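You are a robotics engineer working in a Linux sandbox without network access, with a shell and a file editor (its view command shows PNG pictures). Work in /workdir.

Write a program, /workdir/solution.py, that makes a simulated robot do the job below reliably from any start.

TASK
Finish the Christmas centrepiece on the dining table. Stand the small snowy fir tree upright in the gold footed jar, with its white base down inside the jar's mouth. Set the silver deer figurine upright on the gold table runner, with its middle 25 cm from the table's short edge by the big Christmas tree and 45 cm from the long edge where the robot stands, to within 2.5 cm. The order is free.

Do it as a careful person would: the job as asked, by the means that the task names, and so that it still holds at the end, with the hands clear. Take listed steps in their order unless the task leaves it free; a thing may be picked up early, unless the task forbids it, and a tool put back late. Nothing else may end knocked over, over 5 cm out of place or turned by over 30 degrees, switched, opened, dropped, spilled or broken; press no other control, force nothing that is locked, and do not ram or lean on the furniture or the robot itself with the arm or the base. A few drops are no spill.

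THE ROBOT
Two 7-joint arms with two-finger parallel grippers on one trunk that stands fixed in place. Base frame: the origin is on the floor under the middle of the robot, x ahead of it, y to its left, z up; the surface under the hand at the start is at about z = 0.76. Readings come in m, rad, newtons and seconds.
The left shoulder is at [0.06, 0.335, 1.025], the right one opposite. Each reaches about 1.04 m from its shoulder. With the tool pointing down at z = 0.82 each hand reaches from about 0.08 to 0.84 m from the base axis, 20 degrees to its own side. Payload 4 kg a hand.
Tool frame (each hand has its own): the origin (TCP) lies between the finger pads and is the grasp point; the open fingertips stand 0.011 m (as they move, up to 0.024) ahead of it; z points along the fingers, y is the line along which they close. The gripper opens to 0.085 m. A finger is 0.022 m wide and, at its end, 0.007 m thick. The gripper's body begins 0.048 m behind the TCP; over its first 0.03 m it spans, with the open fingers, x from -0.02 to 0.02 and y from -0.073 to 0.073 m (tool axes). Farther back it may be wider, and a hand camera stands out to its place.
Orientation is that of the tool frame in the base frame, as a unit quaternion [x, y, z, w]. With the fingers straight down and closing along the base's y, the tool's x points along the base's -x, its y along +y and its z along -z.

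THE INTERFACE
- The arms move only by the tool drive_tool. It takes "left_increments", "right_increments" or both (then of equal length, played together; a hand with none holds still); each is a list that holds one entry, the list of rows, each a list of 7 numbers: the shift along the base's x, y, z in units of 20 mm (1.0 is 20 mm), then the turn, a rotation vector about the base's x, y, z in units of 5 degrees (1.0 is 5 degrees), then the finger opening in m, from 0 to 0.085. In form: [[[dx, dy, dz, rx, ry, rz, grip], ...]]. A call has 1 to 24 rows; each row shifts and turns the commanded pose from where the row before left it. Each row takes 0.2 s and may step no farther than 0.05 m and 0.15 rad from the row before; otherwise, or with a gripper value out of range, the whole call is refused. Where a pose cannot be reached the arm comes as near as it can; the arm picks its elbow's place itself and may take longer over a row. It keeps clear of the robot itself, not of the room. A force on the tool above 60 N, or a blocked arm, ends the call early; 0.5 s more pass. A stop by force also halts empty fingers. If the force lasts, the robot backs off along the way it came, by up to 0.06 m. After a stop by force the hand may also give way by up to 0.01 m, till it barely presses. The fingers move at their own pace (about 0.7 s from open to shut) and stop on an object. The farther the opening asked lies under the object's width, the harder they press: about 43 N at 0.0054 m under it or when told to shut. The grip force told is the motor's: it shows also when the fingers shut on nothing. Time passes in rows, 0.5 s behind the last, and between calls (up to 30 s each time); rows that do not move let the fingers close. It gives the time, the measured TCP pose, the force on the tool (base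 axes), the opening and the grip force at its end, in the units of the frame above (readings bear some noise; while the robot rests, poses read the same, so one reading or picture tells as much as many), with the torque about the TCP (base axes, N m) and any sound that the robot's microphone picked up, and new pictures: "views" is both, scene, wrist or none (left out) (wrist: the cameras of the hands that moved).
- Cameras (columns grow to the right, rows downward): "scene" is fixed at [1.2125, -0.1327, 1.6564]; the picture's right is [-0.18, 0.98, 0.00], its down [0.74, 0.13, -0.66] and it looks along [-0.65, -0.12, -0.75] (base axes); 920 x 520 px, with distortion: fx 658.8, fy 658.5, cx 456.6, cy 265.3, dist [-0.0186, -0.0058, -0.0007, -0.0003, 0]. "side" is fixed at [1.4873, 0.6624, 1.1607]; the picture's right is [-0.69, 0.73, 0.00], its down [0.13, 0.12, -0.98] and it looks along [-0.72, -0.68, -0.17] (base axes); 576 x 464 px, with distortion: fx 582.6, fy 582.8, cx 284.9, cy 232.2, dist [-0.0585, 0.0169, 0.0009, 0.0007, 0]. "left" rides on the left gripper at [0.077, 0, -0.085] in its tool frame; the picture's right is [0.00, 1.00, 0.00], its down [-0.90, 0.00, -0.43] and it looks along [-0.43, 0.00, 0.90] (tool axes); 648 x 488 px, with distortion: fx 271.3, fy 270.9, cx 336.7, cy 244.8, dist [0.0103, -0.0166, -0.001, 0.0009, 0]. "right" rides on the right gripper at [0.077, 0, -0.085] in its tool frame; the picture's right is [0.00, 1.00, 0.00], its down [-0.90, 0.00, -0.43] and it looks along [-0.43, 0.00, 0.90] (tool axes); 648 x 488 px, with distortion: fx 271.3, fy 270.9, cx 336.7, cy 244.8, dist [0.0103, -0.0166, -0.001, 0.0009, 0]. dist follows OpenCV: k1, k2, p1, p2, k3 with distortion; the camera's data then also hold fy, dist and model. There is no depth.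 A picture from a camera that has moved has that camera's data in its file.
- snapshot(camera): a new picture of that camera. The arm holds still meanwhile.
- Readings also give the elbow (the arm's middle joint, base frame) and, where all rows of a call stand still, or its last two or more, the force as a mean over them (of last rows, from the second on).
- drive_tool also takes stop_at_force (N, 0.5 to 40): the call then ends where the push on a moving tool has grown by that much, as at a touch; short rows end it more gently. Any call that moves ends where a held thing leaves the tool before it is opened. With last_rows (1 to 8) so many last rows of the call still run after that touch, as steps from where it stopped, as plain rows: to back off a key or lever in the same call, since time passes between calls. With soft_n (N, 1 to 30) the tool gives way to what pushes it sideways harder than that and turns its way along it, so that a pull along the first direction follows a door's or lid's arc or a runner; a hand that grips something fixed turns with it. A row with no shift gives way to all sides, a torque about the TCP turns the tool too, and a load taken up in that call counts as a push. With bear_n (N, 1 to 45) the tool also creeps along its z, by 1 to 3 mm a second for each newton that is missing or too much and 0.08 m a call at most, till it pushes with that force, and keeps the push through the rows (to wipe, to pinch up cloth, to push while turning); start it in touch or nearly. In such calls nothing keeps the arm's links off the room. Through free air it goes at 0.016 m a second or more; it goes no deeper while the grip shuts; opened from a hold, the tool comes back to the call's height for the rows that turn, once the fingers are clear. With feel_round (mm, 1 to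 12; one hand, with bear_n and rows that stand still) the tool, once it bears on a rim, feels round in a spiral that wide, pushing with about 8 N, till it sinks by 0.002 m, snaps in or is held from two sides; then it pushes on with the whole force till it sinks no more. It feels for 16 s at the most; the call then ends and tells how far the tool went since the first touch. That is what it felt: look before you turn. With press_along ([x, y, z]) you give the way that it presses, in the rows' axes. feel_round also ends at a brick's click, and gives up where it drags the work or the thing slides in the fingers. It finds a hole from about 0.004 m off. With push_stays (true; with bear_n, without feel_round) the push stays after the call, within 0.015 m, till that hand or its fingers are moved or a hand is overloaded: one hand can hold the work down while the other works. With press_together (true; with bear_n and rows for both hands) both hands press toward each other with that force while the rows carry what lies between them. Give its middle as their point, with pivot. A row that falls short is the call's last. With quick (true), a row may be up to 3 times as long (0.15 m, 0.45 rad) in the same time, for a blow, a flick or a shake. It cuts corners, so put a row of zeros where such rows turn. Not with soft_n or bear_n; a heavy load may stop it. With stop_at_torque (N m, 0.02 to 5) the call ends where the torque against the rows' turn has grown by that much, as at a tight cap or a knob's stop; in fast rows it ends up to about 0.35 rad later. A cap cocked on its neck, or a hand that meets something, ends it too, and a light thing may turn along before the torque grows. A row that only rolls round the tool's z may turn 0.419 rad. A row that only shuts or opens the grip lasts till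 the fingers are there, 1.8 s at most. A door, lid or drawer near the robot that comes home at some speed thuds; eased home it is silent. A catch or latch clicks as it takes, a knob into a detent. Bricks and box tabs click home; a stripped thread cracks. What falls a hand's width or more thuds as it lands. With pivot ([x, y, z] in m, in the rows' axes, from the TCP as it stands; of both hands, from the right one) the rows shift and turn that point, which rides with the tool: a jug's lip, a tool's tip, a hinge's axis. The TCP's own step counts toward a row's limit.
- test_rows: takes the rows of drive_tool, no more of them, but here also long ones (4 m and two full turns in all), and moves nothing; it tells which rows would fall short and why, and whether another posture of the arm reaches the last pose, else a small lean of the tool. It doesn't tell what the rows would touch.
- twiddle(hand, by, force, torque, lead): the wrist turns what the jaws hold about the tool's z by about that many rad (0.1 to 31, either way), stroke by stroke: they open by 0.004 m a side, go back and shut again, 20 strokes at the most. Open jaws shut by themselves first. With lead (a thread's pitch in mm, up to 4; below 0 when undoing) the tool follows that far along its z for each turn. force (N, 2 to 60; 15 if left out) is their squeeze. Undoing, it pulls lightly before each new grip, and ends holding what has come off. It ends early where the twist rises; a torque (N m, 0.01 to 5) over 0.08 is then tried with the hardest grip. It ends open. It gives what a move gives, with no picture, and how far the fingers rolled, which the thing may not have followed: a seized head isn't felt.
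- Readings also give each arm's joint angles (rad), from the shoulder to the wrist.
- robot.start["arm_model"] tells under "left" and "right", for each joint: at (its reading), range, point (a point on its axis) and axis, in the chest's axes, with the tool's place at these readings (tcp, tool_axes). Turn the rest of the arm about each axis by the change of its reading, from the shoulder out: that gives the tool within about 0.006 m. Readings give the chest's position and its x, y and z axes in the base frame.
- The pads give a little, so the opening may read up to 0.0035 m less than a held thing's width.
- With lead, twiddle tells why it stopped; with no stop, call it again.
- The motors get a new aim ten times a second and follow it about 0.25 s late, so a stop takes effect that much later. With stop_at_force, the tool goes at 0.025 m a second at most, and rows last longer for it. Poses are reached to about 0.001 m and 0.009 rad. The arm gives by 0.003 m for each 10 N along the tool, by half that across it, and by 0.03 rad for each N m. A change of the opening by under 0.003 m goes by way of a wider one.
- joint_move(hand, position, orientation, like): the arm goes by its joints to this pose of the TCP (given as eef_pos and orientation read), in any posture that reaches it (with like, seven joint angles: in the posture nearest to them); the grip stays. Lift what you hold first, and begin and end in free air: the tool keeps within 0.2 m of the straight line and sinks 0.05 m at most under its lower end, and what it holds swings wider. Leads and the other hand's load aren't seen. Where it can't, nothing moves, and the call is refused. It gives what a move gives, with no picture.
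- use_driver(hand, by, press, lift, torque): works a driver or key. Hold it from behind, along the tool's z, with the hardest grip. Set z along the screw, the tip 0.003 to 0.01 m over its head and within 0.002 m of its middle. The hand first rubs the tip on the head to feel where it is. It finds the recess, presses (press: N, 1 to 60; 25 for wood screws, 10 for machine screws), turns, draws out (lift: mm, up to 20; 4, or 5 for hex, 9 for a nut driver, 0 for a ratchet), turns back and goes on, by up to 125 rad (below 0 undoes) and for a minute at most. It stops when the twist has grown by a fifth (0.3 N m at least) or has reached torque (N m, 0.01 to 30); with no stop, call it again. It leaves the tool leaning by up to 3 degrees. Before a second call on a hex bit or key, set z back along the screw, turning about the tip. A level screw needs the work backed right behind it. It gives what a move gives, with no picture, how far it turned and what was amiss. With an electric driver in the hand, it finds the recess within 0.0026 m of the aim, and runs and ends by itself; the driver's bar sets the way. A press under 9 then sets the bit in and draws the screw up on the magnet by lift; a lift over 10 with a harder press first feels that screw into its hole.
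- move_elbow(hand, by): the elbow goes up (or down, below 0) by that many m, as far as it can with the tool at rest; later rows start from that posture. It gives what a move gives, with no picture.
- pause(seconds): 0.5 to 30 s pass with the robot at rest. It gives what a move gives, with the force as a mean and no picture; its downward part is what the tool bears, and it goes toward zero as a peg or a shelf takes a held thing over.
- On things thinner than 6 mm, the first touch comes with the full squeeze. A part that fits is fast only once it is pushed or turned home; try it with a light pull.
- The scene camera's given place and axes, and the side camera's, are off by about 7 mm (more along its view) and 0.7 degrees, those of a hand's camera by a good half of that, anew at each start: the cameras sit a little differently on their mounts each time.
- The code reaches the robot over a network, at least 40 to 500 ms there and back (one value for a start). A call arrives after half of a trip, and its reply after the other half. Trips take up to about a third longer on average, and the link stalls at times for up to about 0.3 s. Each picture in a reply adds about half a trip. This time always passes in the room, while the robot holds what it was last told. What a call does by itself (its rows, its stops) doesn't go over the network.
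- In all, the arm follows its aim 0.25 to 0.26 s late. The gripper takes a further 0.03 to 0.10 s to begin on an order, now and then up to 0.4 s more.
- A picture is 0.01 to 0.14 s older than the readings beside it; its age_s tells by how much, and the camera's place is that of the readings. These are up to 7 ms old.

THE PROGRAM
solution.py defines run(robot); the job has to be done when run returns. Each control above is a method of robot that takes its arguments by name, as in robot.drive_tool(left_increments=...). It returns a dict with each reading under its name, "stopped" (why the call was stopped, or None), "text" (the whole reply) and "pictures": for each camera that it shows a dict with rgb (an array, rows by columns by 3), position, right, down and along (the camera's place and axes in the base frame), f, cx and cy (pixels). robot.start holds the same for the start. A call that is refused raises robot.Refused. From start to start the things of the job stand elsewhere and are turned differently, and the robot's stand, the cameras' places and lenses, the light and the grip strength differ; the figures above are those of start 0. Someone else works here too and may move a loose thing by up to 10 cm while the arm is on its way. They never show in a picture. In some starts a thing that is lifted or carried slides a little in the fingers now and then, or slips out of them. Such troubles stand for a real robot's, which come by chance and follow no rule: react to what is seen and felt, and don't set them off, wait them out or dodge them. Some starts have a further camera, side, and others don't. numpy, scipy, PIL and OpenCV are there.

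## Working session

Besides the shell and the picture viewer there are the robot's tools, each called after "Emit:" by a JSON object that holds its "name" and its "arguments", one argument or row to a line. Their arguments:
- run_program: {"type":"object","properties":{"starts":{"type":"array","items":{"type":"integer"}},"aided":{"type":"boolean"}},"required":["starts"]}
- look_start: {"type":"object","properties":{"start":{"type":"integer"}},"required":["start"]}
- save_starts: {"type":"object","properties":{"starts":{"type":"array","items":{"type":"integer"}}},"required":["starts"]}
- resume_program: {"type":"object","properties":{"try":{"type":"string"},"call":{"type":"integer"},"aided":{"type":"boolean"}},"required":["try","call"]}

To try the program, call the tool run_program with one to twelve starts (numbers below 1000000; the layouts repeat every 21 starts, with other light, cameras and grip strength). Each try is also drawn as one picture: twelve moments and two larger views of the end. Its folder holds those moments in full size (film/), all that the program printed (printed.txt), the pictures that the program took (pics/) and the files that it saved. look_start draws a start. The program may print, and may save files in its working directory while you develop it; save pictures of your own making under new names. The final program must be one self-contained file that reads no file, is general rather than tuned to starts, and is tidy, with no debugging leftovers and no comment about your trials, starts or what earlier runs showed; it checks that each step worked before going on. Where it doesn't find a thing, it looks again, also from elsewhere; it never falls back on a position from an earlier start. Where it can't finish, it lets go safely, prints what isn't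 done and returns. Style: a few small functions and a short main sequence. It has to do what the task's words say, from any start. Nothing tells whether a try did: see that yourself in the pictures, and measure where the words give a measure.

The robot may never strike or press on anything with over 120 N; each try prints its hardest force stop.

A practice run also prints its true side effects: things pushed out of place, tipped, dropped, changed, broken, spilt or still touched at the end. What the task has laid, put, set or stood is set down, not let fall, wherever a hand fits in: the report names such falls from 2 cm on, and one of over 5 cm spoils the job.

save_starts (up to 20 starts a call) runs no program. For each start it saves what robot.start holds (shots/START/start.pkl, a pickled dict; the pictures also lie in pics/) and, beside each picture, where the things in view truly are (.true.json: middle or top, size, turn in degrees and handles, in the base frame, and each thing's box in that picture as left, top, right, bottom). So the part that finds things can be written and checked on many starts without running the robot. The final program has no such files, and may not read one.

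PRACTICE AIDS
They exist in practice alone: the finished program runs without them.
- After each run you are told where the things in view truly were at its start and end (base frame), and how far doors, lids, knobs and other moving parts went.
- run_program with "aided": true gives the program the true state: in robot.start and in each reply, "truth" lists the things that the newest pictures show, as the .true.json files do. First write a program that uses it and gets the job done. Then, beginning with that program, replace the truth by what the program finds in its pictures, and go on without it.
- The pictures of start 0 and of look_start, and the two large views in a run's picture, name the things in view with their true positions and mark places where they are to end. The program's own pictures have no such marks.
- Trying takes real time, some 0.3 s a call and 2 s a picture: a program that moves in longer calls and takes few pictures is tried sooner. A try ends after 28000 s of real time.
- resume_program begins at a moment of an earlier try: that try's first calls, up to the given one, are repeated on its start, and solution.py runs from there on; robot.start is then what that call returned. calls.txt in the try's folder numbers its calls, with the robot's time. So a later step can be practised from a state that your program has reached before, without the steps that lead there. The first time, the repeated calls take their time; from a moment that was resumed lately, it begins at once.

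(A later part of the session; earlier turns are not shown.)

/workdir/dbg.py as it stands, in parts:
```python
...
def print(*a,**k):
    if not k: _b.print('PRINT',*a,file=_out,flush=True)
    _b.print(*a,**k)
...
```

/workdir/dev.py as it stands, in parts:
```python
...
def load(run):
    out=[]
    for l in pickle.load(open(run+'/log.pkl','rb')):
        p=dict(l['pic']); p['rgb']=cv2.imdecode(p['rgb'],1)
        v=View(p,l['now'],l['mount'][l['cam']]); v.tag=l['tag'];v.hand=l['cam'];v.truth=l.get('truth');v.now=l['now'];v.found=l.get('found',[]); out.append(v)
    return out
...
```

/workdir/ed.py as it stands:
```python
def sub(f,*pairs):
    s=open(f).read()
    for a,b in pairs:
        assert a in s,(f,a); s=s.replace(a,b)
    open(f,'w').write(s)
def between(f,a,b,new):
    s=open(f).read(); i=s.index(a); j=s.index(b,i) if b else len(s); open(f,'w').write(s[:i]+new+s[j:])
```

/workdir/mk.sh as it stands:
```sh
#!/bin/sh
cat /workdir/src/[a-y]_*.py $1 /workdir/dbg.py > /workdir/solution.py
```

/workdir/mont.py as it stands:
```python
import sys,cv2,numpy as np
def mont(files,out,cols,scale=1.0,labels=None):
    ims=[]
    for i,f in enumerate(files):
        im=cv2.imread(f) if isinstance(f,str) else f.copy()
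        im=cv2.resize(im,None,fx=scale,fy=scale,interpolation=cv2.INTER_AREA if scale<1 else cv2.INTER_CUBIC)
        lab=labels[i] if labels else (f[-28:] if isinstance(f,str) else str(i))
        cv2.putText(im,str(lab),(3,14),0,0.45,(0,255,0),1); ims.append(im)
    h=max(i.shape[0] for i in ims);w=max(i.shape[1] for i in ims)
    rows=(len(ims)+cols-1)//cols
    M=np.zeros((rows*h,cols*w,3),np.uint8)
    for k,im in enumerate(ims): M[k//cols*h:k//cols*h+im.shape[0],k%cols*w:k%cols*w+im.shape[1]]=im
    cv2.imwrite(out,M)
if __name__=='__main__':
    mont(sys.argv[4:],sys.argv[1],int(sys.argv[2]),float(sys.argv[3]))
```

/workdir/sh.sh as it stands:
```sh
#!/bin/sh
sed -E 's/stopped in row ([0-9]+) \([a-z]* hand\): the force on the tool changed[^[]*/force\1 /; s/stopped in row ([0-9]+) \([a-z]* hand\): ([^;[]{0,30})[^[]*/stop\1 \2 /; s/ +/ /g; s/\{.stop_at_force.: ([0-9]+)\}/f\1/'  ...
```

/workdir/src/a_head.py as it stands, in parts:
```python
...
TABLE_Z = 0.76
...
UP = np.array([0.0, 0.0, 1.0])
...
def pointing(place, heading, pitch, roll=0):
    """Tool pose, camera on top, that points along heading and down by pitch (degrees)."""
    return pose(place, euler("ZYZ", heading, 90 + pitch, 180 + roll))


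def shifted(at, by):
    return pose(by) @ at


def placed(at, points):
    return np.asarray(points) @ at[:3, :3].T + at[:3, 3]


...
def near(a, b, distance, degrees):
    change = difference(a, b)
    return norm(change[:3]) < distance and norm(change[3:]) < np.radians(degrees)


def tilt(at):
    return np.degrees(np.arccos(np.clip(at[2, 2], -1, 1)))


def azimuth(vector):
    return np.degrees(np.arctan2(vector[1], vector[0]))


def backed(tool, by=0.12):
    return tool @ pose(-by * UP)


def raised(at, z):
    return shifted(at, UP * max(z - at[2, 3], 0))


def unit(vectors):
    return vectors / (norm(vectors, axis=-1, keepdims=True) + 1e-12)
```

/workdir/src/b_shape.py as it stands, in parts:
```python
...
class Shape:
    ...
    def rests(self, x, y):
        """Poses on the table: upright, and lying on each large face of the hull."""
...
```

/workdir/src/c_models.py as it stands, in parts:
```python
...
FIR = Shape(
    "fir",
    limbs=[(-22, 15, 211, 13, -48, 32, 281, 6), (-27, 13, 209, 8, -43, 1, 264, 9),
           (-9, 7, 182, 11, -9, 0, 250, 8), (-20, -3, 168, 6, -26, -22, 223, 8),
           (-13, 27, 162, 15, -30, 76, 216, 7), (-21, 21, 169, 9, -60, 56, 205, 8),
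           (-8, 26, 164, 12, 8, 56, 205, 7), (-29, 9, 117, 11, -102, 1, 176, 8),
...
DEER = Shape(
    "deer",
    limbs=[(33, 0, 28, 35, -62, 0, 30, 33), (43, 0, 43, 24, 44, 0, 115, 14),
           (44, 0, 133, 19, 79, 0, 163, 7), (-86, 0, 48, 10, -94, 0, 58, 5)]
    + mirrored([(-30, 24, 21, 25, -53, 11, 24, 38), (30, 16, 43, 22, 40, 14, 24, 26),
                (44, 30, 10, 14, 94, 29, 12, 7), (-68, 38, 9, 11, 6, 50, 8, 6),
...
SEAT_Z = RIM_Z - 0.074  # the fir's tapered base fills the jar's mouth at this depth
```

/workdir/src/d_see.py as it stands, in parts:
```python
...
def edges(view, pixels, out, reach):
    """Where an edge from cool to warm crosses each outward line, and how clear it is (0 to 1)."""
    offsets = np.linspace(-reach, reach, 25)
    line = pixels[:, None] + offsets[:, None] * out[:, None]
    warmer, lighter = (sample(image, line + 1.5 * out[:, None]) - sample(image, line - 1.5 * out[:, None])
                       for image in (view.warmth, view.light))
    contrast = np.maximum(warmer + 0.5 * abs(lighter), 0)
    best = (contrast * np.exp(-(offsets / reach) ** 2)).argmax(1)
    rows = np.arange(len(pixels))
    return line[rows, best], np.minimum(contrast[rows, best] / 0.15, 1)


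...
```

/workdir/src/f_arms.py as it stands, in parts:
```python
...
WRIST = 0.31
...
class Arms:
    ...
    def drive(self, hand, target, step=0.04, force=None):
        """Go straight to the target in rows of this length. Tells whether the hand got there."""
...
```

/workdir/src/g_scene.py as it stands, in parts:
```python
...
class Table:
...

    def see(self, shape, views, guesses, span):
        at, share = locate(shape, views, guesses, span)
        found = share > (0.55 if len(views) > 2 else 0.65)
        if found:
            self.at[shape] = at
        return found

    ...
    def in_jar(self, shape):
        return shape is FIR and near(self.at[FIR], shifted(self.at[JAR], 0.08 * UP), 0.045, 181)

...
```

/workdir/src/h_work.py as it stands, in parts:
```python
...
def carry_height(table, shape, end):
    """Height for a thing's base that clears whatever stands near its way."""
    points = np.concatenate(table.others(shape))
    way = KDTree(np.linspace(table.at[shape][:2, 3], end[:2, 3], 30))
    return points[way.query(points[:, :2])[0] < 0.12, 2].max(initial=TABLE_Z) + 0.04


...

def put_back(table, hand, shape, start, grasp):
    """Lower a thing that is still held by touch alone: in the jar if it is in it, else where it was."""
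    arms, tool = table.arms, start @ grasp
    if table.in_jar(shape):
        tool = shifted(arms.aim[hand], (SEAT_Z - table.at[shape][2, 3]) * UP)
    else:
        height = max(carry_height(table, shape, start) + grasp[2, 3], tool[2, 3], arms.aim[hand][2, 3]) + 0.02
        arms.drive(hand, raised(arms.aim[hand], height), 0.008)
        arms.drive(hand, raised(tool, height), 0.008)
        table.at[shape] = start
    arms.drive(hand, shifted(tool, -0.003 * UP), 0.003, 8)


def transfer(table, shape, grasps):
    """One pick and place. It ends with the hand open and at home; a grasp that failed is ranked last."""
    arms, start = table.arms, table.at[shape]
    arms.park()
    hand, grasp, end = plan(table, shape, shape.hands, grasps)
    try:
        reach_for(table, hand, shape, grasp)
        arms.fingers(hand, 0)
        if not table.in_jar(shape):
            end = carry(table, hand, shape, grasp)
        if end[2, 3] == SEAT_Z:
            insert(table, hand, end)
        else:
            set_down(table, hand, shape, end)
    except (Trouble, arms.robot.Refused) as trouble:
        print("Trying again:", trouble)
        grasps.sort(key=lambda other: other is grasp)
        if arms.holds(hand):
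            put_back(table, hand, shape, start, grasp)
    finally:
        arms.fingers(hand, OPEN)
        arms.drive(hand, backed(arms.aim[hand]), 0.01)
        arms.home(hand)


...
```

```bash
cd /workdir; cat > t1.py <<'E'
from ed import *
sub('src/d_see.py',("contrast = np.maximum(warmer + 0.5 * abs(lighter), 0)","contrast = np.maximum(warmer, 0) + 0.5 * abs(lighter)"),
("Where an edge from cool to warm crosses each outward line","Where an edge, best one from cool to warm, crosses each outward line"))
sub('src/g_scene.py',("""        found = share > (0.55 if len(views) > 2 else 0.65)
""","""        found = share + 0.1 * near(at, guesses[0], 0.012, 8) > (0.58 if len(views) > 2 else 0.72)
"""),("""    def see(self, shape, views, guesses, span):
""",'''    def see(self, shape, views, guesses, span):
        """Note a thing's pose if it is seen clearly; less will do where it was expected (the first guess)."""
'''))
between('src/h_work.py','def put_back','def transfer','''def put_back(table, hand, shape, start):
    """Lower a thing that is still held by touch alone: in the jar if it is in it, else where it was."""
    arms, at = table.arms, table.at[shape]
    grasp = inv(at) @ arms.aim[hand]
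    if table.in_jar(shape):
        start = shifted(at, (SEAT_Z - at[2, 3]) * UP)
    else:
        height = max(carry_height(table, shape, start) + start[2, 3] - TABLE_Z, at[2, 3]) + 0.02
        for stop in (at, start):
            arms.drive(hand, raised(stop, height) @ grasp, 0.005)
    arms.drive(hand, shifted(start, -0.003 * UP) @ grasp, 0.003, 6)
    table.at[shape] = start


''')
sub('src/h_work.py',("put_back(table, hand, shape, start, grasp)","put_back(table, hand, shape, start)"))
E
python t1.py && ./mk.sh; grep -h -E "HELD|PLAN|PRINT" runs/015_start113/out.txt runs/015_start114/out.txt | grep -B3 -A4 "slid" | ./sh.sh 130
```

```text
PLAN deer left grasp [0.047 0. 0.118] hd 180 p 80 end [0.701 0.148 0.762] yaw 170 tilt 0.0
HELD 486 deer [0.324 0.099 0.766] yaw -90 tilt 3.7 | grasp [ 0.05 -0. 0.147] hd 179 p 76 0.0347 31.3 -3.23 q 0.87
PLAN deer left grasp [ 0.048 -0.001 0.147] hd 178 p 76 end [0.701 0.148 0.762] yaw 170 tilt 0.0
PRINT The deer has slid in the fingers; setting it down for a new grip.
HELD 491 deer [0.325 0.099 0.772] yaw -90 tilt 3.7 | grasp [ 0.05 -0. 0.148] hd 179 p 76 0.0347 31.2 -3.56 q 0.86
HELD 497 deer [0.324 0.101 0.76 ] yaw -90 tilt 0.8 | grasp [ 0.051 -0.001 0.147] hd 179 p 75 0.0347 30.0 -2.11 q 0.86
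PLAN deer left grasp [0.047 0. 0.118] hd 180 p 80 end [0.701 0.148 0.762] yaw 170 tilt 0.0
HELD 581 deer [0.325 0.09 0.78 ] yaw -89 tilt 4.1 | grasp [ 0.046 -0. 0.133] hd 180 p 76 0.0341 30.9 -3.5 q 0.88
--
HELD 430 deer [0.484 0.14 0.796] yaw -54 tilt 5.1 | grasp [ 0.046 -0. 0.118] hd -180 p 78 0.0352 20.8 -3.54 q 0.90
PLAN deer left grasp [ 0.046 -0.001 0.117] hd -179 p 78 end [0.75 0.099 0.762] yaw 170 tilt 0.0
HELD 437 deer [0.509 0.147 0.759] yaw -69 tilt 0.7 | grasp [ 0.044 -0.001 0.162] hd -179 p 84 0.0311 23.8 -0.25 q 0.93
PRINT The deer has slid in the fingers; setting it down for a new grip.
HELD 442 deer [0.513 0.137 0.764] yaw -68 tilt 3.6 | grasp [ 0.046 -0.001 0.163] hd -177 p 79 0.0311 23.4 -1.87 q 0.91
HELD 448 deer [0.508 0.149 0.758] yaw -68 tilt 0.6 | grasp [ 0.046 -0. 0.163] hd -178 p 80 0.0309 23.8 1.39 q 0.92
PLAN deer left grasp [0.047 0. 0.118] hd 180 p 84 end [0.75 0.099 0.762] yaw 170 tilt 0.0
HELD 531 deer [0.511 0.142 0.798] yaw -68 tilt 2.5 | grasp [ 0.046 -0.001 0.117] hd 179 p 81 0.0348 20.9 -3.24 q 0.90
```

Emit:
{"name": "run_program", "arguments": {
  "starts": [115,116,117,118,119,120,121,122,123,124,125]
}}

```text
start 115: the program ran to its end; ended at 573 s after 311 calls; force stops 0; side effects: none; picture: runs/016_start115/film.png
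truly, at the start (base frame, m): small snowy fir tree middle [0.421, -0.178, 0.905], turned 74.0 degrees; jar top [0.79, -0.148, 0.803], turned -90.0 degrees; deer figurine middle [0.373, 0.056, 0.844], turned -90.0 degrees; table runner middle [0.796, -0.613, 0.761], its own corners [[0.623, 0.305, 0.761], [0.622, -1.527, 0.761], [0.967, -1.529, 0.761], [0.967, 0.302, 0.761]], 100% lying open; jar lid middle [0.72, -0.257, 0.816], turned -50.0 degrees; hammered ball ornament middle [0.666, -0.397, 0.798], turned -120.0 degrees; pine sprig middle [0.831, -0.303, 0.913], turned -115.0 degrees; footed jar middle [0.79, -0.148, 0.829], turned -90.0 degrees; glitter bauble middle [0.446, 0.513, 1.035], turned -11.0 degrees; tuft of snow batting middle [0.816, -0.332, 0.823]; toy sleigh middle [0.807, -0.349, 0.831], turned -115.0 degrees; marbled platter middle [0.754, -0.559, 0.986], turned -87.0 degrees; plate easel middle [0.727, -0.56, 0.925], turned -87.0 degrees
truly, at the end (base frame, m): small snowy fir tree middle [0.784, -0.12, 0.968], turned -70.0 degrees; deer figurine middle [0.748, 0.147, 0.846], turned 170.0 degrees; table runner middle [0.796, -0.613, 0.761], its own corners [[0.623, 0.305, 0.761], [0.622, -1.527, 0.761], [0.967, -1.529, 0.761], [0.967, 0.302, 0.761]], 100% lying open; glitter bauble middle [0.446, 0.513, 1.035], turned -11.0 degrees

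start 116: the program ran to its end; ended at 576 s after 292 calls; force stops 0; side effects: none; picture: runs/016_start116/film.png
truly, at the start (base frame, m): small snowy fir tree middle [0.503, -0.172, 0.905], turned -90.0 degrees; jar top [0.79, -0.198, 0.803], turned -90.0 degrees; deer figurine middle [0.367, 0.028, 0.844], turned -90.0 degrees; table runner middle [0.796, -0.663, 0.761], its own corners [[0.623, 0.255, 0.761], [0.622, -1.577, 0.761], [0.967, -1.579, 0.761], [0.967, 0.252, 0.761]], 100% lying open; glitter bauble middle [0.446, 0.463, 1.035], turned -11.0 degrees; hammered ball ornament middle [0.666, -0.447, 0.798], turned -120.0 degrees; jar lid middle [0.72, -0.307, 0.816], turned -50.0 degrees; pine sprig middle [0.831, -0.353, 0.913], turned -115.0 degrees; footed jar middle [0.79, -0.198, 0.829], turned -90.0 degrees; marbled platter middle [0.754, -0.609, 0.986], turned -87.0 degrees; tuft of snow batting middle [0.816, -0.382, 0.823]; toy sleigh middle [0.807, -0.399, 0.831], turned -115.0 degrees
truly, at the end (base frame, m): small snowy fir tree middle [0.784, -0.169, 0.968], turned -70.0 degrees; deer figurine middle [0.75, 0.098, 0.846], turned 168.0 degrees; table runner middle [0.796, -0.663, 0.761], its own corners [[0.622, 0.254, 0.761], [0.622, -1.577, 0.761], [0.967, -1.579, 0.761], [0.967, 0.252, 0.761]], 100% lying open

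start 117: the program ran to its end; ended at 718 s after 423 calls; force stops 0; side effects: none; picture: runs/016_start117/film.png
truly, at the start (base frame, m): small snowy fir tree middle [0.453, -0.172, 0.905], turned -90.0 degrees; jar top [0.74, -0.198, 0.803], turned -90.0 degrees; deer figurine middle [0.289, 0.131, 0.844], turned -90.0 degrees; table runner middle [0.746, -0.663, 0.761], its own corners [[0.573, 0.255, 0.761], [0.572, -1.577, 0.761], [0.917, -1.579, 0.761], [0.917, 0.252, 0.761]], 100% lying open; pine sprig middle [0.781, -0.353, 0.913], turned -115.0 degrees; glitter bauble middle [0.396, 0.463, 1.035], turned -11.0 degrees; hammered ball ornament middle [0.616, -0.447, 0.798], turned -120.0 degrees; jar lid middle [0.67, -0.307, 0.816], turned -50.0 degrees; footed jar middle [0.74, -0.198, 0.829], turned -90.0 degrees; tuft of snow batting middle [0.766, -0.382, 0.823]; marbled platter middle [0.704, -0.609, 0.986], turned -87.0 degrees; toy sleigh middle [0.757, -0.399, 0.831], turned -115.0 degrees
truly, at the end (base frame, m): small snowy fir tree middle [0.734, -0.171, 0.968], turned -69.0 degrees; deer figurine middle [0.7, 0.098, 0.846], turned 169.0 degrees; table runner middle [0.746, -0.663, 0.761], its own corners [[0.572, 0.254, 0.761], [0.572, -1.577, 0.761], [0.917, -1.579, 0.761], [0.917, 0.252, 0.761]], 100% lying open; glitter bauble middle [0.396, 0.463, 1.035], turned -11.0 degrees
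The deer has slid in the fingers; setting it down for a new grip.
Trying again: the deer is not in the fingers

start 118: the program ran to its end; ended at 550 s after 355 calls; force stops 0; side effects: none; picture: runs/016_start118/film.png
truly, at the start (base frame, m): small snowy fir tree middle [0.402, -0.206, 0.905], turned 87.0 degrees; deer figurine middle [0.402, 0.197, 0.844], turned -90.0 degrees; table runner middle [0.796, -0.613, 0.761], its own corners [[0.623, 0.305, 0.761], [0.622, -1.527, 0.761], [0.967, -1.529, 0.761], [0.967, 0.302, 0.761]], 100% lying open; glitter bauble middle [0.446, 0.513, 1.035], turned -11.0 degrees; bauble middle [0.344, 0.611, 0.912], turned -28.0 degrees; jar lid middle [0.72, -0.257, 0.816], turned -50.0 degrees; hammered ball ornament middle [0.666, -0.397, 0.798], turned -120.0 degrees; pine sprig middle [0.831, -0.303, 0.913], turned -115.0 degrees; footed jar middle [0.79, -0.148, 0.829], turned -90.0 degrees
truly, at the end (base frame, m): small snowy fir tree middle [0.776, -0.124, 0.965], turned -54.0 degrees; deer figurine middle [0.751, 0.149, 0.845], turned 169.0 degrees; table runner middle [0.796, -0.613, 0.761], its own corners [[0.623, 0.305, 0.761], [0.622, -1.527, 0.761], [0.967, -1.529, 0.761], [0.967, 0.302, 0.761]], 100% lying open; glitter bauble middle [0.446, 0.513, 1.035], turned -11.0 degrees
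Trying again: the deer is not where it was expected

start 119: the program ran to its end; ended at 447 s after 290 calls; force stops 0; side effects: none; picture: runs/016_start119/film.png
truly, at the start (base frame, m): small snowy fir tree middle [0.453, -0.172, 0.905], turned -90.0 degrees; jar top [0.74, -0.198, 0.803], turned -90.0 degrees; deer figurine middle [0.339, 0.091, 0.844], turned -90.0 degrees; table runner middle [0.746, -0.663, 0.761], its own corners [[0.573, 0.255, 0.761], [0.572, -1.577, 0.761], [0.917, -1.579, 0.761], [0.917, 0.252, 0.761]], 100% lying open; jar lid middle [0.67, -0.307, 0.816], turned -50.0 degrees; pine sprig middle [0.781, -0.353, 0.913], turned -115.0 degrees; footed jar middle [0.74, -0.198, 0.829], turned -90.0 degrees; hammered ball ornament middle [0.616, -0.447, 0.798], turned -120.0 degrees; glitter bauble middle [0.396, 0.463, 1.035], turned -11.0 degrees; tuft of snow batting middle [0.766, -0.382, 0.823]; toy sleigh middle [0.757, -0.399, 0.831], turned -115.0 degrees; marbled platter middle [0.704, -0.609, 0.986], turned -87.0 degrees
truly, at the end (base frame, m): small snowy fir tree middle [0.733, -0.171, 0.969], turned -70.0 degrees; deer figurine middle [0.698, 0.099, 0.846], turned 169.0 degrees; table runner middle [0.746, -0.663, 0.761], its own corners [[0.572, 0.254, 0.761], [0.572, -1.577, 0.761], [0.917, -1.579, 0.761], [0.917, 0.252, 0.761]], 100% lying open; glitter bauble middle [0.396, 0.463, 1.035], turned -11.0 degrees

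start 120: the program ran to its end; ended at 582 s after 373 calls; force stops 0; side effects: none; picture: runs/016_start120/film.png
truly, at the start (base frame, m): small snowy fir tree middle [0.471, -0.126, 0.905], turned 76.0 degrees; jar top [0.79, -0.098, 0.803], turned -90.0 degrees; deer figurine middle [0.377, 0.283, 0.844], turned -90.0 degrees; table runner middle [0.796, -0.563, 0.761], its own corners [[0.623, 0.355, 0.761], [0.622, -1.477, 0.761], [0.967, -1.479, 0.761], [0.967, 0.352, 0.761]], 100% lying open; glitter bauble middle [0.446, 0.563, 1.035], turned -11.0 degrees; bauble middle [0.344, 0.661, 0.912], turned -28.0 degrees; hammered ball ornament middle [0.666, -0.347, 0.798], turned -120.0 degrees; jar lid middle [0.72, -0.207, 0.816], turned -50.0 degrees; bauble middle [0.352, 0.713, 1.229], turned -31.0 degrees; pine sprig middle [0.831, -0.253, 0.913], turned -115.0 degrees; footed jar middle [0.79, -0.098, 0.829], turned -90.0 degrees
truly, at the end (base frame, m): small snowy fir tree middle [0.771, -0.076, 0.966], turned -40.0 degrees; deer figurine middle [0.752, 0.199, 0.845], turned 169.0 degrees; table runner middle [0.796, -0.563, 0.761], its own corners [[0.622, 0.354, 0.761], [0.622, -1.477, 0.761], [0.967, -1.479, 0.761], [0.967, 0.352, 0.761]], 100% lying open; glitter bauble middle [0.446, 0.563, 1.035], turned -11.0 degrees
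The deer has slid in the fingers; setting it down for a new grip.

start 121: the program ran to its end; ended at 828 s after 436 calls; force stops 0; side effects: none; picture: runs/016_start121/film.png
truly, at the start (base frame, m): small snowy fir tree middle [0.43, -0.18, 0.905], turned 71.0 degrees; jar top [0.79, -0.148, 0.803], turned -90.0 degrees; deer figurine middle [0.342, 0.17, 0.844], turned -90.0 degrees; table runner middle [0.796, -0.613, 0.761], its own corners [[0.623, 0.305, 0.761], [0.622, -1.527, 0.761], [0.967, -1.529, 0.761], [0.967, 0.302, 0.761]], 100% lying open; glitter bauble middle [0.446, 0.513, 1.035], turned -11.0 degrees; jar lid middle [0.72, -0.257, 0.816], turned -50.0 degrees; footed jar middle [0.79, -0.148, 0.829], turned -90.0 degrees; hammered ball ornament middle [0.666, -0.397, 0.798], turned -120.0 degrees; pine sprig middle [0.831, -0.303, 0.913], turned -115.0 degrees
truly, at the end (base frame, m): small snowy fir tree middle [0.783, -0.121, 0.968], turned -70.0 degrees; deer figurine middle [0.751, 0.149, 0.845], turned 169.0 degrees; table runner middle [0.796, -0.613, 0.761], its own corners [[0.622, 0.305, 0.761], [0.622, -1.527, 0.761], [0.967, -1.529, 0.761], [0.967, 0.302, 0.761]], 100% lying open; glitter bauble middle [0.446, 0.513, 1.035], turned -11.0 degrees; bauble middle [0.352, 0.663, 1.229], turned -31.0 degrees
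Trying again: the fir is not where it was expected

start 122: the program ran to its end; ended at 324 s after 140 calls; force stops 0; side effects: none; picture: runs/016_start122/film.png
truly, at the start (base frame, m): small snowy fir tree middle [0.469, -0.217, 0.905], turned -84.0 degrees; jar top [0.84, -0.198, 0.803], turned -90.0 degrees; deer figurine middle [0.451, 0.02, 0.844], turned -90.0 degrees; table runner middle [0.846, -0.663, 0.761], its own corners [[0.672, 0.255, 0.761], [0.672, -1.576, 0.761], [1.017, -1.579, 0.761], [1.017, 0.252, 0.761]], 100% lying open; glitter bauble middle [0.496, 0.463, 1.035], turned -11.0 degrees; bauble middle [0.394, 0.561, 0.912], turned -28.0 degrees
truly, at the end (base frame, m): small snowy fir tree middle [0.458, -0.154, 0.862], turned -100.0 degrees; jar top [0.84, -0.198, 0.803], turned -90.0 degrees; deer figurine middle [0.451, 0.02, 0.844], turned -90.0 degrees; table runner middle [0.846, -0.663, 0.761], its own corners [[0.672, 0.255, 0.761], [0.672, -1.576, 0.761], [1.017, -1.579, 0.761], [1.017, 0.252, 0.761]], 100% lying open; glitter bauble middle [0.496, 0.463, 1.035], turned -11.0 degrees
Trying again: the fir is not where it was expected
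Not done: the fir is not in its place (there is no way to move the fir).
Not done: the deer is not in its place (there is no way to move the deer).

start 123: the program ran to its end; ended at 552 s after 342 calls; force stops 0; side effects: none; picture: runs/016_start123/film.png
truly, at the start (base frame, m): small snowy fir tree middle [0.553, -0.122, 0.905], turned -90.0 degrees; jar top [0.84, -0.148, 0.803], turned -90.0 degrees; deer figurine middle [0.432, 0.222, 0.844], turned -90.0 degrees; table runner middle [0.846, -0.613, 0.761], its own corners [[0.673, 0.305, 0.761], [0.672, -1.527, 0.761], [1.017, -1.529, 0.761], [1.017, 0.302, 0.761]], 100% lying open; glitter bauble middle [0.496, 0.513, 1.035], turned -11.0 degrees; bauble middle [0.394, 0.611, 0.912], turned -28.0 degrees
truly, at the end (base frame, m): small snowy fir tree middle [0.834, -0.121, 0.969], turned -69.0 degrees; deer figurine middle [0.799, 0.149, 0.846], turned 169.0 degrees; table runner middle [0.846, -0.613, 0.761], its own corners [[0.672, 0.304, 0.761], [0.672, -1.527, 0.761], [1.017, -1.529, 0.761], [1.017, 0.302, 0.761]], 100% lying open; glitter bauble middle [0.496, 0.513, 1.035], turned -11.0 degrees; bauble middle [0.402, 0.663, 1.229], turned -31.0 degrees
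Trying again: the deer has moved

start 124: the program ran to its end; ended at 791 s after 410 calls; force stops 0; side effects: none; picture: runs/016_start124/film.png
truly, at the start (base frame, m): small snowy fir tree middle [0.421, -0.25, 0.905], turned 89.0 degrees; jar top [0.79, -0.198, 0.803], turned -90.0 degrees; deer figurine middle [0.358, 0.027, 0.844], turned -90.0 degrees; table runner middle [0.796, -0.663, 0.761], its own corners [[0.623, 0.255, 0.761], [0.622, -1.577, 0.761], [0.967, -1.579, 0.761], [0.967, 0.252, 0.761]], 100% lying open; glitter bauble middle [0.446, 0.463, 1.035], turned -11.0 degrees; hammered ball ornament middle [0.666, -0.447, 0.798], turned -120.0 degrees; jar lid middle [0.72, -0.307, 0.816], turned -50.0 degrees; pine sprig middle [0.831, -0.353, 0.913], turned -115.0 degrees; footed jar middle [0.79, -0.198, 0.829], turned -90.0 degrees; tuft of snow batting middle [0.816, -0.382, 0.823]
truly, at the end (base frame, m): small snowy fir tree middle [0.785, -0.171, 0.967], turned -70.0 degrees; deer figurine middle [0.75, 0.1, 0.845], turned 169.0 degrees; table runner middle [0.796, -0.663, 0.761], its own corners [[0.623, 0.255, 0.761], [0.622, -1.577, 0.761], [0.967, -1.579, 0.761], [0.967, 0.252, 0.761]], 100% lying open; glitter bauble middle [0.446, 0.463, 1.035], turned -11.0 degrees; bauble middle [0.352, 0.613, 1.229], turned -31.0 degrees; glitter bauble middle [0.42, 0.613, 1.346], turned -20.0 degrees; bauble middle [0.582, 0.601, 1.322], turned 10.0 degrees

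start 125: the program ran to its end; ended at 549 s after 314 calls; force stops 0; side effects: none; picture: runs/016_start125/film.png
truly, at the start (base frame, m): small snowy fir tree middle [0.466, -0.181, 0.905], turned 74.0 degrees; jar top [0.84, -0.148, 0.803], turned -90.0 degrees; deer figurine middle [0.402, 0.142, 0.844], turned -90.0 degrees; table runner middle [0.846, -0.613, 0.761], its own corners [[0.673, 0.305, 0.761], [0.672, -1.527, 0.761], [1.017, -1.529, 0.761], [1.017, 0.302, 0.761]], 100% lying open; glitter bauble middle [0.496, 0.513, 1.035], turned -11.0 degrees; bauble middle [0.394, 0.611, 0.912], turned -28.0 degrees
truly, at the end (base frame, m): small snowy fir tree middle [0.821, -0.128, 0.967], turned -40.0 degrees; deer figurine middle [0.801, 0.149, 0.845], turned 169.0 degrees; table runner middle [0.846, -0.613, 0.761], its own corners [[0.673, 0.305, 0.761], [0.672, -1.527, 0.761], [1.017, -1.529, 0.761], [1.017, 0.302, 0.761]], 100% lying open; glitter bauble middle [0.496, 0.513, 1.035], turned -11.0 degrees; bauble middle [0.402, 0.663, 1.229], turned -31.0 degrees
```

```bash
cd /workdir; grep -v shot runs/016_start122/out.txt | grep -A22 -m1 PLAN | ./sh.sh 120; grep LOCATE runs/016_start122/out.txt | tail -3;  cat > t1.py <<'E'
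from dev import *
V=load('runs/016_start122')
ims=[cv2.resize(V[i].rgb[...,::-1],None,fx=.62,fy=.62) for i in (11,12,13,14,18,20)]
cv2.imwrite('v/a.png',np.vstack([np.hstack(ims[:3]),np.hstack(ims[3:6])]))
E
python t1.py
```

```text
PLAN fir right grasp [-0.027 0.01 0.232] hd 70 p 45 end [ 0.84 -0.198 0.822] yaw -70 tilt 0.0
 107 left [0.404 0.067 1.144] hd -78 p 30 OK [-0.4 -0.9 0.4 0.1 -0.1 -0.2] F [0.5, 0.2, 0.3] gap 0.085 q [ 0.3 0. 0.3 2.
 109 right [ 0.393 -0.198 1.17 ] hd -14 p 45 OK [-0. 0.7 -0.6 0.3 -0.2 0. ] F [-0.4, 0.7, 0.4] gap 0.0852 q [-0.2 -0.4 -
 110 left [0.404 0.067 1.144] hd -78 p 30 OK [-0.6 -0.8 0.1 0.1 0.1 -0.2] F [-0.4, 0.0, -0.2] gap 0.085 q [ 0.3 0. 0.3 2
LOCATE fir 2 [ 0.466 -0.241 0.759] yaw -84 tilt 1.4 q 0.91 0.3s
 117 right [ 0.394 -0.2 1.077] hd -13 p 46 OK [-1.1 0.4 -0. 0. -0.1 -0. ] F [-0.3, 1.1, 0.3] gap 0.0852 q [-0.4 -0.3 -1.
 118 left [0.403 0.068 1.143] hd -79 p 30 OK [-0.1 -1. -0.1 -0.1 0.1 -0.1] F [0.0, 1.0, 0.6] gap 0.085 q [ 0.3 0. 0.3 2.
LOCATE fir 2 [ 0.454 -0.23 0.779] yaw -85 tilt 3.6 q 0.24 0.4s
 122 left [0.55 0.071 1.145] hd -105 p 30 OK [ 0.4 -1.2 -0.7 0.2 0.2 -0.3] F [0.3, -0.2, -0.1] gap 0.085 q [ 0.2 0.7 0.3
 125 left [0.403 0.068 1.143] hd -79 p 30 OK [-0.9 -0. -0.2 -0.3 -0.1 -0.1] F [0.0, -0.4, -0.3] gap 0.085 q [ 0.3 0. 0.3
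LOCATE fir 3 [ 0.455 -0.228 0.764] yaw -84 tilt 5.2 q 0.22 0.5s
PRINT Trying again: the fir is not where it was expected
 129 right [ 0.394 -0.2 1.077] hd -13 p 46 OK [-1.2 0.8 0.3 0.1 -0.2 0.1] F [-0.4, -0.5, 0.5] gap 0.0852 q [-0.4 -0.3 -1
 132 right [ 0.312 -0.181 1.163] hd -13 p 46 OK [-0.7 -0.3 -0.6 0.1 -0.2 0.1] F [1.2, -1.0, 0.5] gap 0.0852 q [-0.1 -0.5
 134 right [ 0.348 -0.194 1.2 ] hd -13 p 46 OK [-0.8 0. -0.9 0.1 0. 0.1] F [0.2, 0.9, 0.2] gap 0.0852 q [-0.1 -0.4 -0.7 
 136 right SWING [ 0.42 -0.22 1.2 ] hd 0 p 70 None [ 0.2 -0.3 -0.2 -0.1 -0.1 0.1] q [ 0. -0.1 -0.4 1.5 0.1 1.4 -0.4]
 138 left [0.55 0.071 1.145] hd -105 p 30 OK [-0.3 -1.4 0.7 0. 0.1 -0.2] F [-0.7, 0.0, -0.5] gap 0.085 q [ 0.1 0.6 0.3 1
 140 left [0.403 0.068 1.143] hd -79 p 30 OK [-0.7 -0.9 -0.6 -0.2 -0.1 0.1] F [0.4, 0.4, 0.5] gap 0.085 q [ 0.2 0. 0.2 2
 145 right [ 0.484 -0.379 1.167] hd 97 p 56 OK [-1. -0.9 1. -0. -0.1 -0.1] F [0.1, 0.8, 0.1] gap 0.0852 q [-0.4 0.4 0.2 
 148 right [ 0.383 -0.371 1.155] hd 57 p 52 OK [-0.9 -0.1 0.8 0.1 0.2 -0.1] F [-0.1, 0.6, 0.5] gap 0.0852 q [-0.4 -0. 0.
LOCATE fir 4 [ 0.476 -0.282 0.789] yaw -48 tilt 51.0 q 0.59 22.6s
 173 left [0.409 0.119 1.2 ] hd -79 p 30 OK [-1. 0.5 0. 0.1 -0. 0. ] F [0.5, 1.2, 0.8] gap 0.085 q [ 0.2 -0. 0.3 1.9 -1.
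 180 left SWING [0.42 0.22 1.2 ] hd 0 p 70 None [ 0.2 0.2 -0.1 -0. 0.1 0.2] q [ 0.1 -0.1 -0.2 1.5 0.1 1.4 -0.4]
LOCATE deer 4 [0.451 0.02  0.76 ] yaw -90 tilt 0.7 q 0.93 1.1s
LOCATE fir 4 [ 0.476 -0.282  0.791] yaw -47 tilt 51.6 q 0.62 21.2s
LOCATE deer 4 [0.451 0.021 0.76 ] yaw -90 tilt 0.9 q 0.93 1.1s
```

View /workdir/v/a.png

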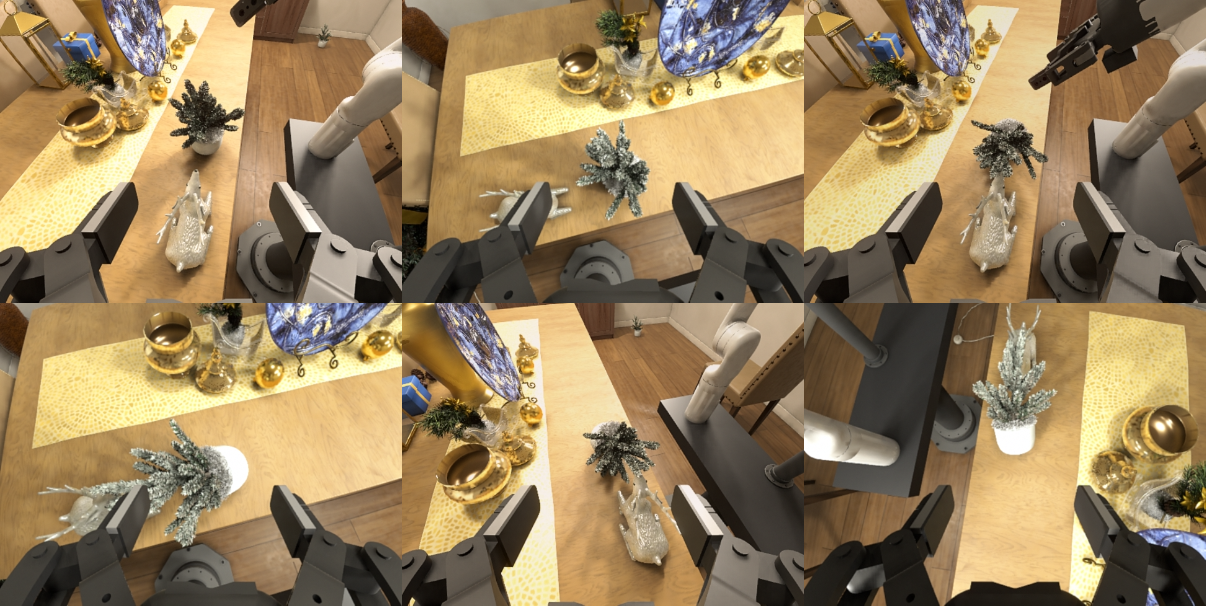

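```bash
cd /workdir; cat kin.py | head -60; grep -h -A2 "PRINT Trying again: the fir" runs/01[456]_start*/out.txt >/dev/null; for r in 014_start8 015_start109 015_start110 016_start121; do grep -E "LOCATE|PRINT|PLAN" runs/$r/out.txt | grep -B3 -A2 "PRINT Trying again: the fir" | sed -n '1p;5,6p' | ./sh.sh 130; done; cat > t1.py <<'E'
from dev import *
V=load('runs/016_start122')
F=[f for v in V for f in v.found]
fir=F[-2][2][0]; deer=F[-1][2][0]
np.set_printoptions(precision=3)
print('mid',placed(fir,[-.027,.004,.145]),'down in fir',-fir[2,:3], azimuth(-fir[2,:3]))
P=placed(deer,DEER.points)
print('gap',KDTree(P).query(placed(fir,FIR.points))[0].min())
for g in FIR.grasps[:13]:
    t=fir@g; x,y,z=placed(inv(t),P).T; w=backed(t,WRIST)[:3,3]
    print(round(azimuth(g[:,2])),t[:3,3],t[:3,2],w,((abs(x)<.025)&(abs(y)<.06)&(z<.015)).sum(),((np.hypot(x,y)<.09)&(z<-.06)).sum())
for r in FIR.rests(0,0)[::30]: print(round(tilt(r)),round(azimuth(-r[2,:3])),r[2,3].round(3),end='; ')
E
python t1.py
```

```text
import numpy as np,pickle
from scipy.spatial.transform import Rotation as Rot
from scipy.optimize import least_squares
AM=pickle.load(open('/workdir/shots/0/start.pkl','rb'))['arm_model']
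def fk(h,q):
    m=AM[h];R=np.eye(3);t=np.zeros(3);pts=[]
    for a,p,ax,qq in zip(m['at'],m['point'],m['axis'],q):
        p=np.array(p);pts.append(R@p+t+[0,0,1.0248]); r=Rot.from_rotvec(np.array(ax)*(qq-a)).as_matrix(); t=t+R@(p-r@p);R=R@r
    return R@m['tcp']+t+[0,0,1.0248],Rot.from_matrix(R@np.array(m['tool_axes']).T),np.array(pts)
def ik(h,pos,rot,q0):
    lo,hi=np.array(AM[h]['range']).T
    def f(q):
        p,r,_=fk(h,q); return np.r_[p-pos,.3*(r*rot.inv()).as_rotvec(),.002*(q-q0)]
    s=least_squares(f,np.clip(q0,lo+.01,hi-.01),bounds=(lo,hi)); return s.x,np.linalg.norm(s.fun[:6])
LOCATE fir 2 [ 0.404 -0.167 0.759] yaw 103 tilt 0.5 q 0.93 0.3s
LOCATE fir 4 [ 0.395 -0.183 0.802] yaw 59 tilt 72.4 q 0.80 2.2s
PLAN fir right grasp [-0.027 0.01 0.228] hd -145 p 45 end [ 0.461 -0.172 0.76 ] yaw -90 tilt 0.0
LOCATE fir 2 [ 0.489 -0.178 0.759] yaw 1 tilt 0.7 q 0.93 0.3s
LOCATE fir 4 [ 0.522 -0.085 0.8 ] yaw -5 tilt 67.3 q 0.94 2.2s
PLAN fir left grasp [-0.027 0.01 0.232] hd 85 p 45 end [ 0.51 -0.082 0.76 ] yaw -60 tilt 0.0
LOCATE fir 2 [ 0.395 -0.217 0.757] yaw 85 tilt 1.1 q 0.86 0.3s
LOCATE fir 4 [ 0.464 -0.163 0.802] yaw 24 tilt 72.6 q 0.91 2.4s
PLAN fir right grasp [-0.027 0.01 0.218] hd 170 p 60 end [ 0.508 -0.162 0.76 ] yaw -30 tilt 0.0
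LOCATE fir 2 [ 0.442 -0.157 0.758] yaw 72 tilt 0.4 q 0.90 0.3s
LOCATE fir 4 [ 0.47 -0.068 0.801] yaw 19 tilt 72.0 q 0.89 2.7s
PLAN fir right grasp [-0.027 0.01 0.218] hd 170 p 60 end [ 0.51 -0.082 0.76 ] yaw -30 tilt 0.0
mid [ 0.45  -0.154  0.86 ] down in fir [-0.724  0.301 -0.621] 157.4527848050777
gap 0.00020969351881928582
70 [ 0.445 -0.084  0.912] [ 0.78  -0.421 -0.464] [0.203 0.046 1.056] 234 0
55 [ 0.445 -0.084  0.912] [ 0.781 -0.536 -0.319] [0.203 0.082 1.011] 359 93
85 [ 0.445 -0.084  0.912] [ 0.731 -0.314 -0.606] [0.218 0.013 1.1  ] 145 0
40 [ 0.445 -0.084  0.912] [ 0.735 -0.652 -0.183] [0.217 0.118 0.969] 554 351
75 [ 0.445 -0.085  0.911] [ 0.412 -0.665 -0.622] [0.317 0.121 1.104] 346 121
85 [ 0.444 -0.078  0.917] [ 0.119 -0.775 -0.621] [0.407 0.162 1.109] 485 146
170 [ 0.444 -0.082  0.914] [ 0.119 -0.775 -0.621] [0.407 0.158 1.106] 238 221
170 [ 0.445 -0.087  0.91 ] [ 0.036 -0.602 -0.798] [0.434 0.1   1.157] 189 0
170 [ 0.446 -0.095  0.903] [-0.05  -0.388 -0.92 ] [0.462 0.025 1.189] 104 0
175 [ 0.445 -0.087  0.91 ] [-0.19  -0.167 -0.968] [ 0.504 -0.036  1.209] 117 0
-145 [ 0.445 -0.087  0.91 ] [-0.541 -0.406 -0.736] [0.613 0.038 1.138] 259 0
-115 [ 0.448 -0.103  0.897] [-0.617 -0.637 -0.463] [0.639 0.095 1.041] 204 358
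-82 [ 0.448 -0.105  0.895] [-0.484 -0.861 -0.157] [0.598 0.162 0.944] 1187 1490
0 -180 0.76; 121 -158 0.939; 105 127 0.899; 122 9 0.895; 105 149 0.9; 126 83 0.952; 101 106 0.887; 92 -37 0.818; 72 -156 0.801; 97 -17 0.827; 61 136 0.794; 68 84 0.798; 123 -31 0.898; 109 -31 0.859; 88 15 0.812; 99 5 0.829; 72 -105 0.801; 139 -60 0.954; 134 -110 0.962; 
```

```bash
cd /workdir; cat > t3.py <<'E'
from dev import *
import re
src=open('src/c_models.py').read(); L=np.array(eval(re.search(r'limbs=(\[.*?\]),\n    base',src,re.S).group(1)),float)
P=FIR.points; part=np.concatenate([np.full(len(p),i) for i,p in enumerate(np.split(P,FIR.cuts))])
BOX=[((-.012,.012),(.0425,.054),.012),((-.02,.02),(.035,.075),-.028),((-.02,.02),(0,.075),-.048),((-.04,.04),(0,.05),-.066),((.04,.105),(0,.035),-.065)]
def clear(q):
    x,y,z=q.T; y=abs(y)
    return min(np.sqrt(np.maximum(0,np.maximum(a-x,x-b))**2+np.maximum(0,np.maximum(c-y,y-d))**2+np.maximum(0,z-e)**2).min() for (a,b),(c,d),e in BOX)
def quality(g):
    q=placed(inv(g),P); c=clear(q); x,y,z=q.T
    m=(abs(x)<.011)&(abs(y)<.0425)&(z<.02)&(z>-.014); M=(abs(x)<.015)&(abs(y)<.0425)&(z<.027)
    if m.sum()<20: return c,1,0,0,1
    lo,hi=y[m].min(),y[m].max()
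    A=q[m&(y<lo+.002)][:,[0,2]]; B=q[m&(y>hi-.002)][:,[0,2]]
    return c,(lo+hi)/2,hi-lo,min(norm(np.ptp(A,axis=0)),norm(np.ptp(B,axis=0))),np.ptp(y[M])-(hi-lo)
if __name__=='__main__':
    out=[]
    for i,l in enumerate(L):
        a,b=l[:3],l[4:7]; ax=unit(b-a); n=0
        for back in (8,18):
          place=np.round(b-back*ax)
          for hd,p,roll in product(range(-180,180,15),(0,15,30,45,60,75),range(-90,90,15)):
            g=pointing(place/1000,hd,p,roll)
            if g[:3,2]@ax>0.1 or abs(g[:3,1]@ax)>.15: continue
            c,mid,w,ln,extra=quality(g)
            if c>.008 and abs(mid)<.003 and ln>.018 and extra<.003: out.append((i,*place,hd,p,roll,c*1000,w*1000,ln*1000)); n+=1
        print(i,b,n,end='; ')
    pickle.dump(out,open('cands.pkl','wb'))
    print()
    for g in FIR.grasps[:13]: print(round(azimuth(g[:,2])),np.array(quality(g))*1000,end='; ')
E
time python t3.py
```

```text
0 [-48.  32. 281.] 21; 1 [-43.   1. 264.] 0; 2 [ -9.   0. 250.] 0; 3 [-26. -22. 223.] 0; 4 [-30.  76. 216.] 0; 5 [-60.  56. 205.] 0; 6 [  8.  56. 205.] 0; 7 [-102.    1.  176.] 26; 8 [-79.  29. 162.] 0; 9 [-93.  49. 122.] 0; 10 [-67.  72. 146.] 0; 11 [-51.  89. 119.] 12; 12 [ 29. 104. 171.] 60; 13 [ 34. -10. 186.] 0; 14 [-16. -89. 181.] 8; 15 [-68. -80. 179.] 100; 16 [-12. -47. 177.] 0; 17 [-26.  17. 209.] 0; 18 [ 29. -36. 156.] 0; 19 [ 23.  31. 167.] 0; 
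70 [ 6.7  4.5 48.1 13.7  1.6]; 55 [ 4.8  2.7 51.2 11.5  1.8]; 85 [ 9.3  4.3 46.8 10.   5.1]; 40 [ 3.7  0.7 52.2  6.8 17.4]; 75 [ 3.9  4.6 48.   9.9  2.8]; 85 [ 1.2  3.2 49.   7.1  5. ]; 170 [ 0.  -8.7 60.6 14.4  0.7]; 170 [ 3.  -9.  60.1 13.3 21.2]; 170 [ 0.   1.7 81.4  8.6  0. ]; 175 [ 0.  -9.1 60.7 13.2  0.4]; -145 [ 0.  -5.  59.2  8.   2. ]; -115 [ 0.  -7.1 42.8 11.2  6. ]; -82 [ 0.  -8.3 40.   6.   2.2]; 
real	0m12.110s
user	0m12.184s
sys	0m0.069s
```

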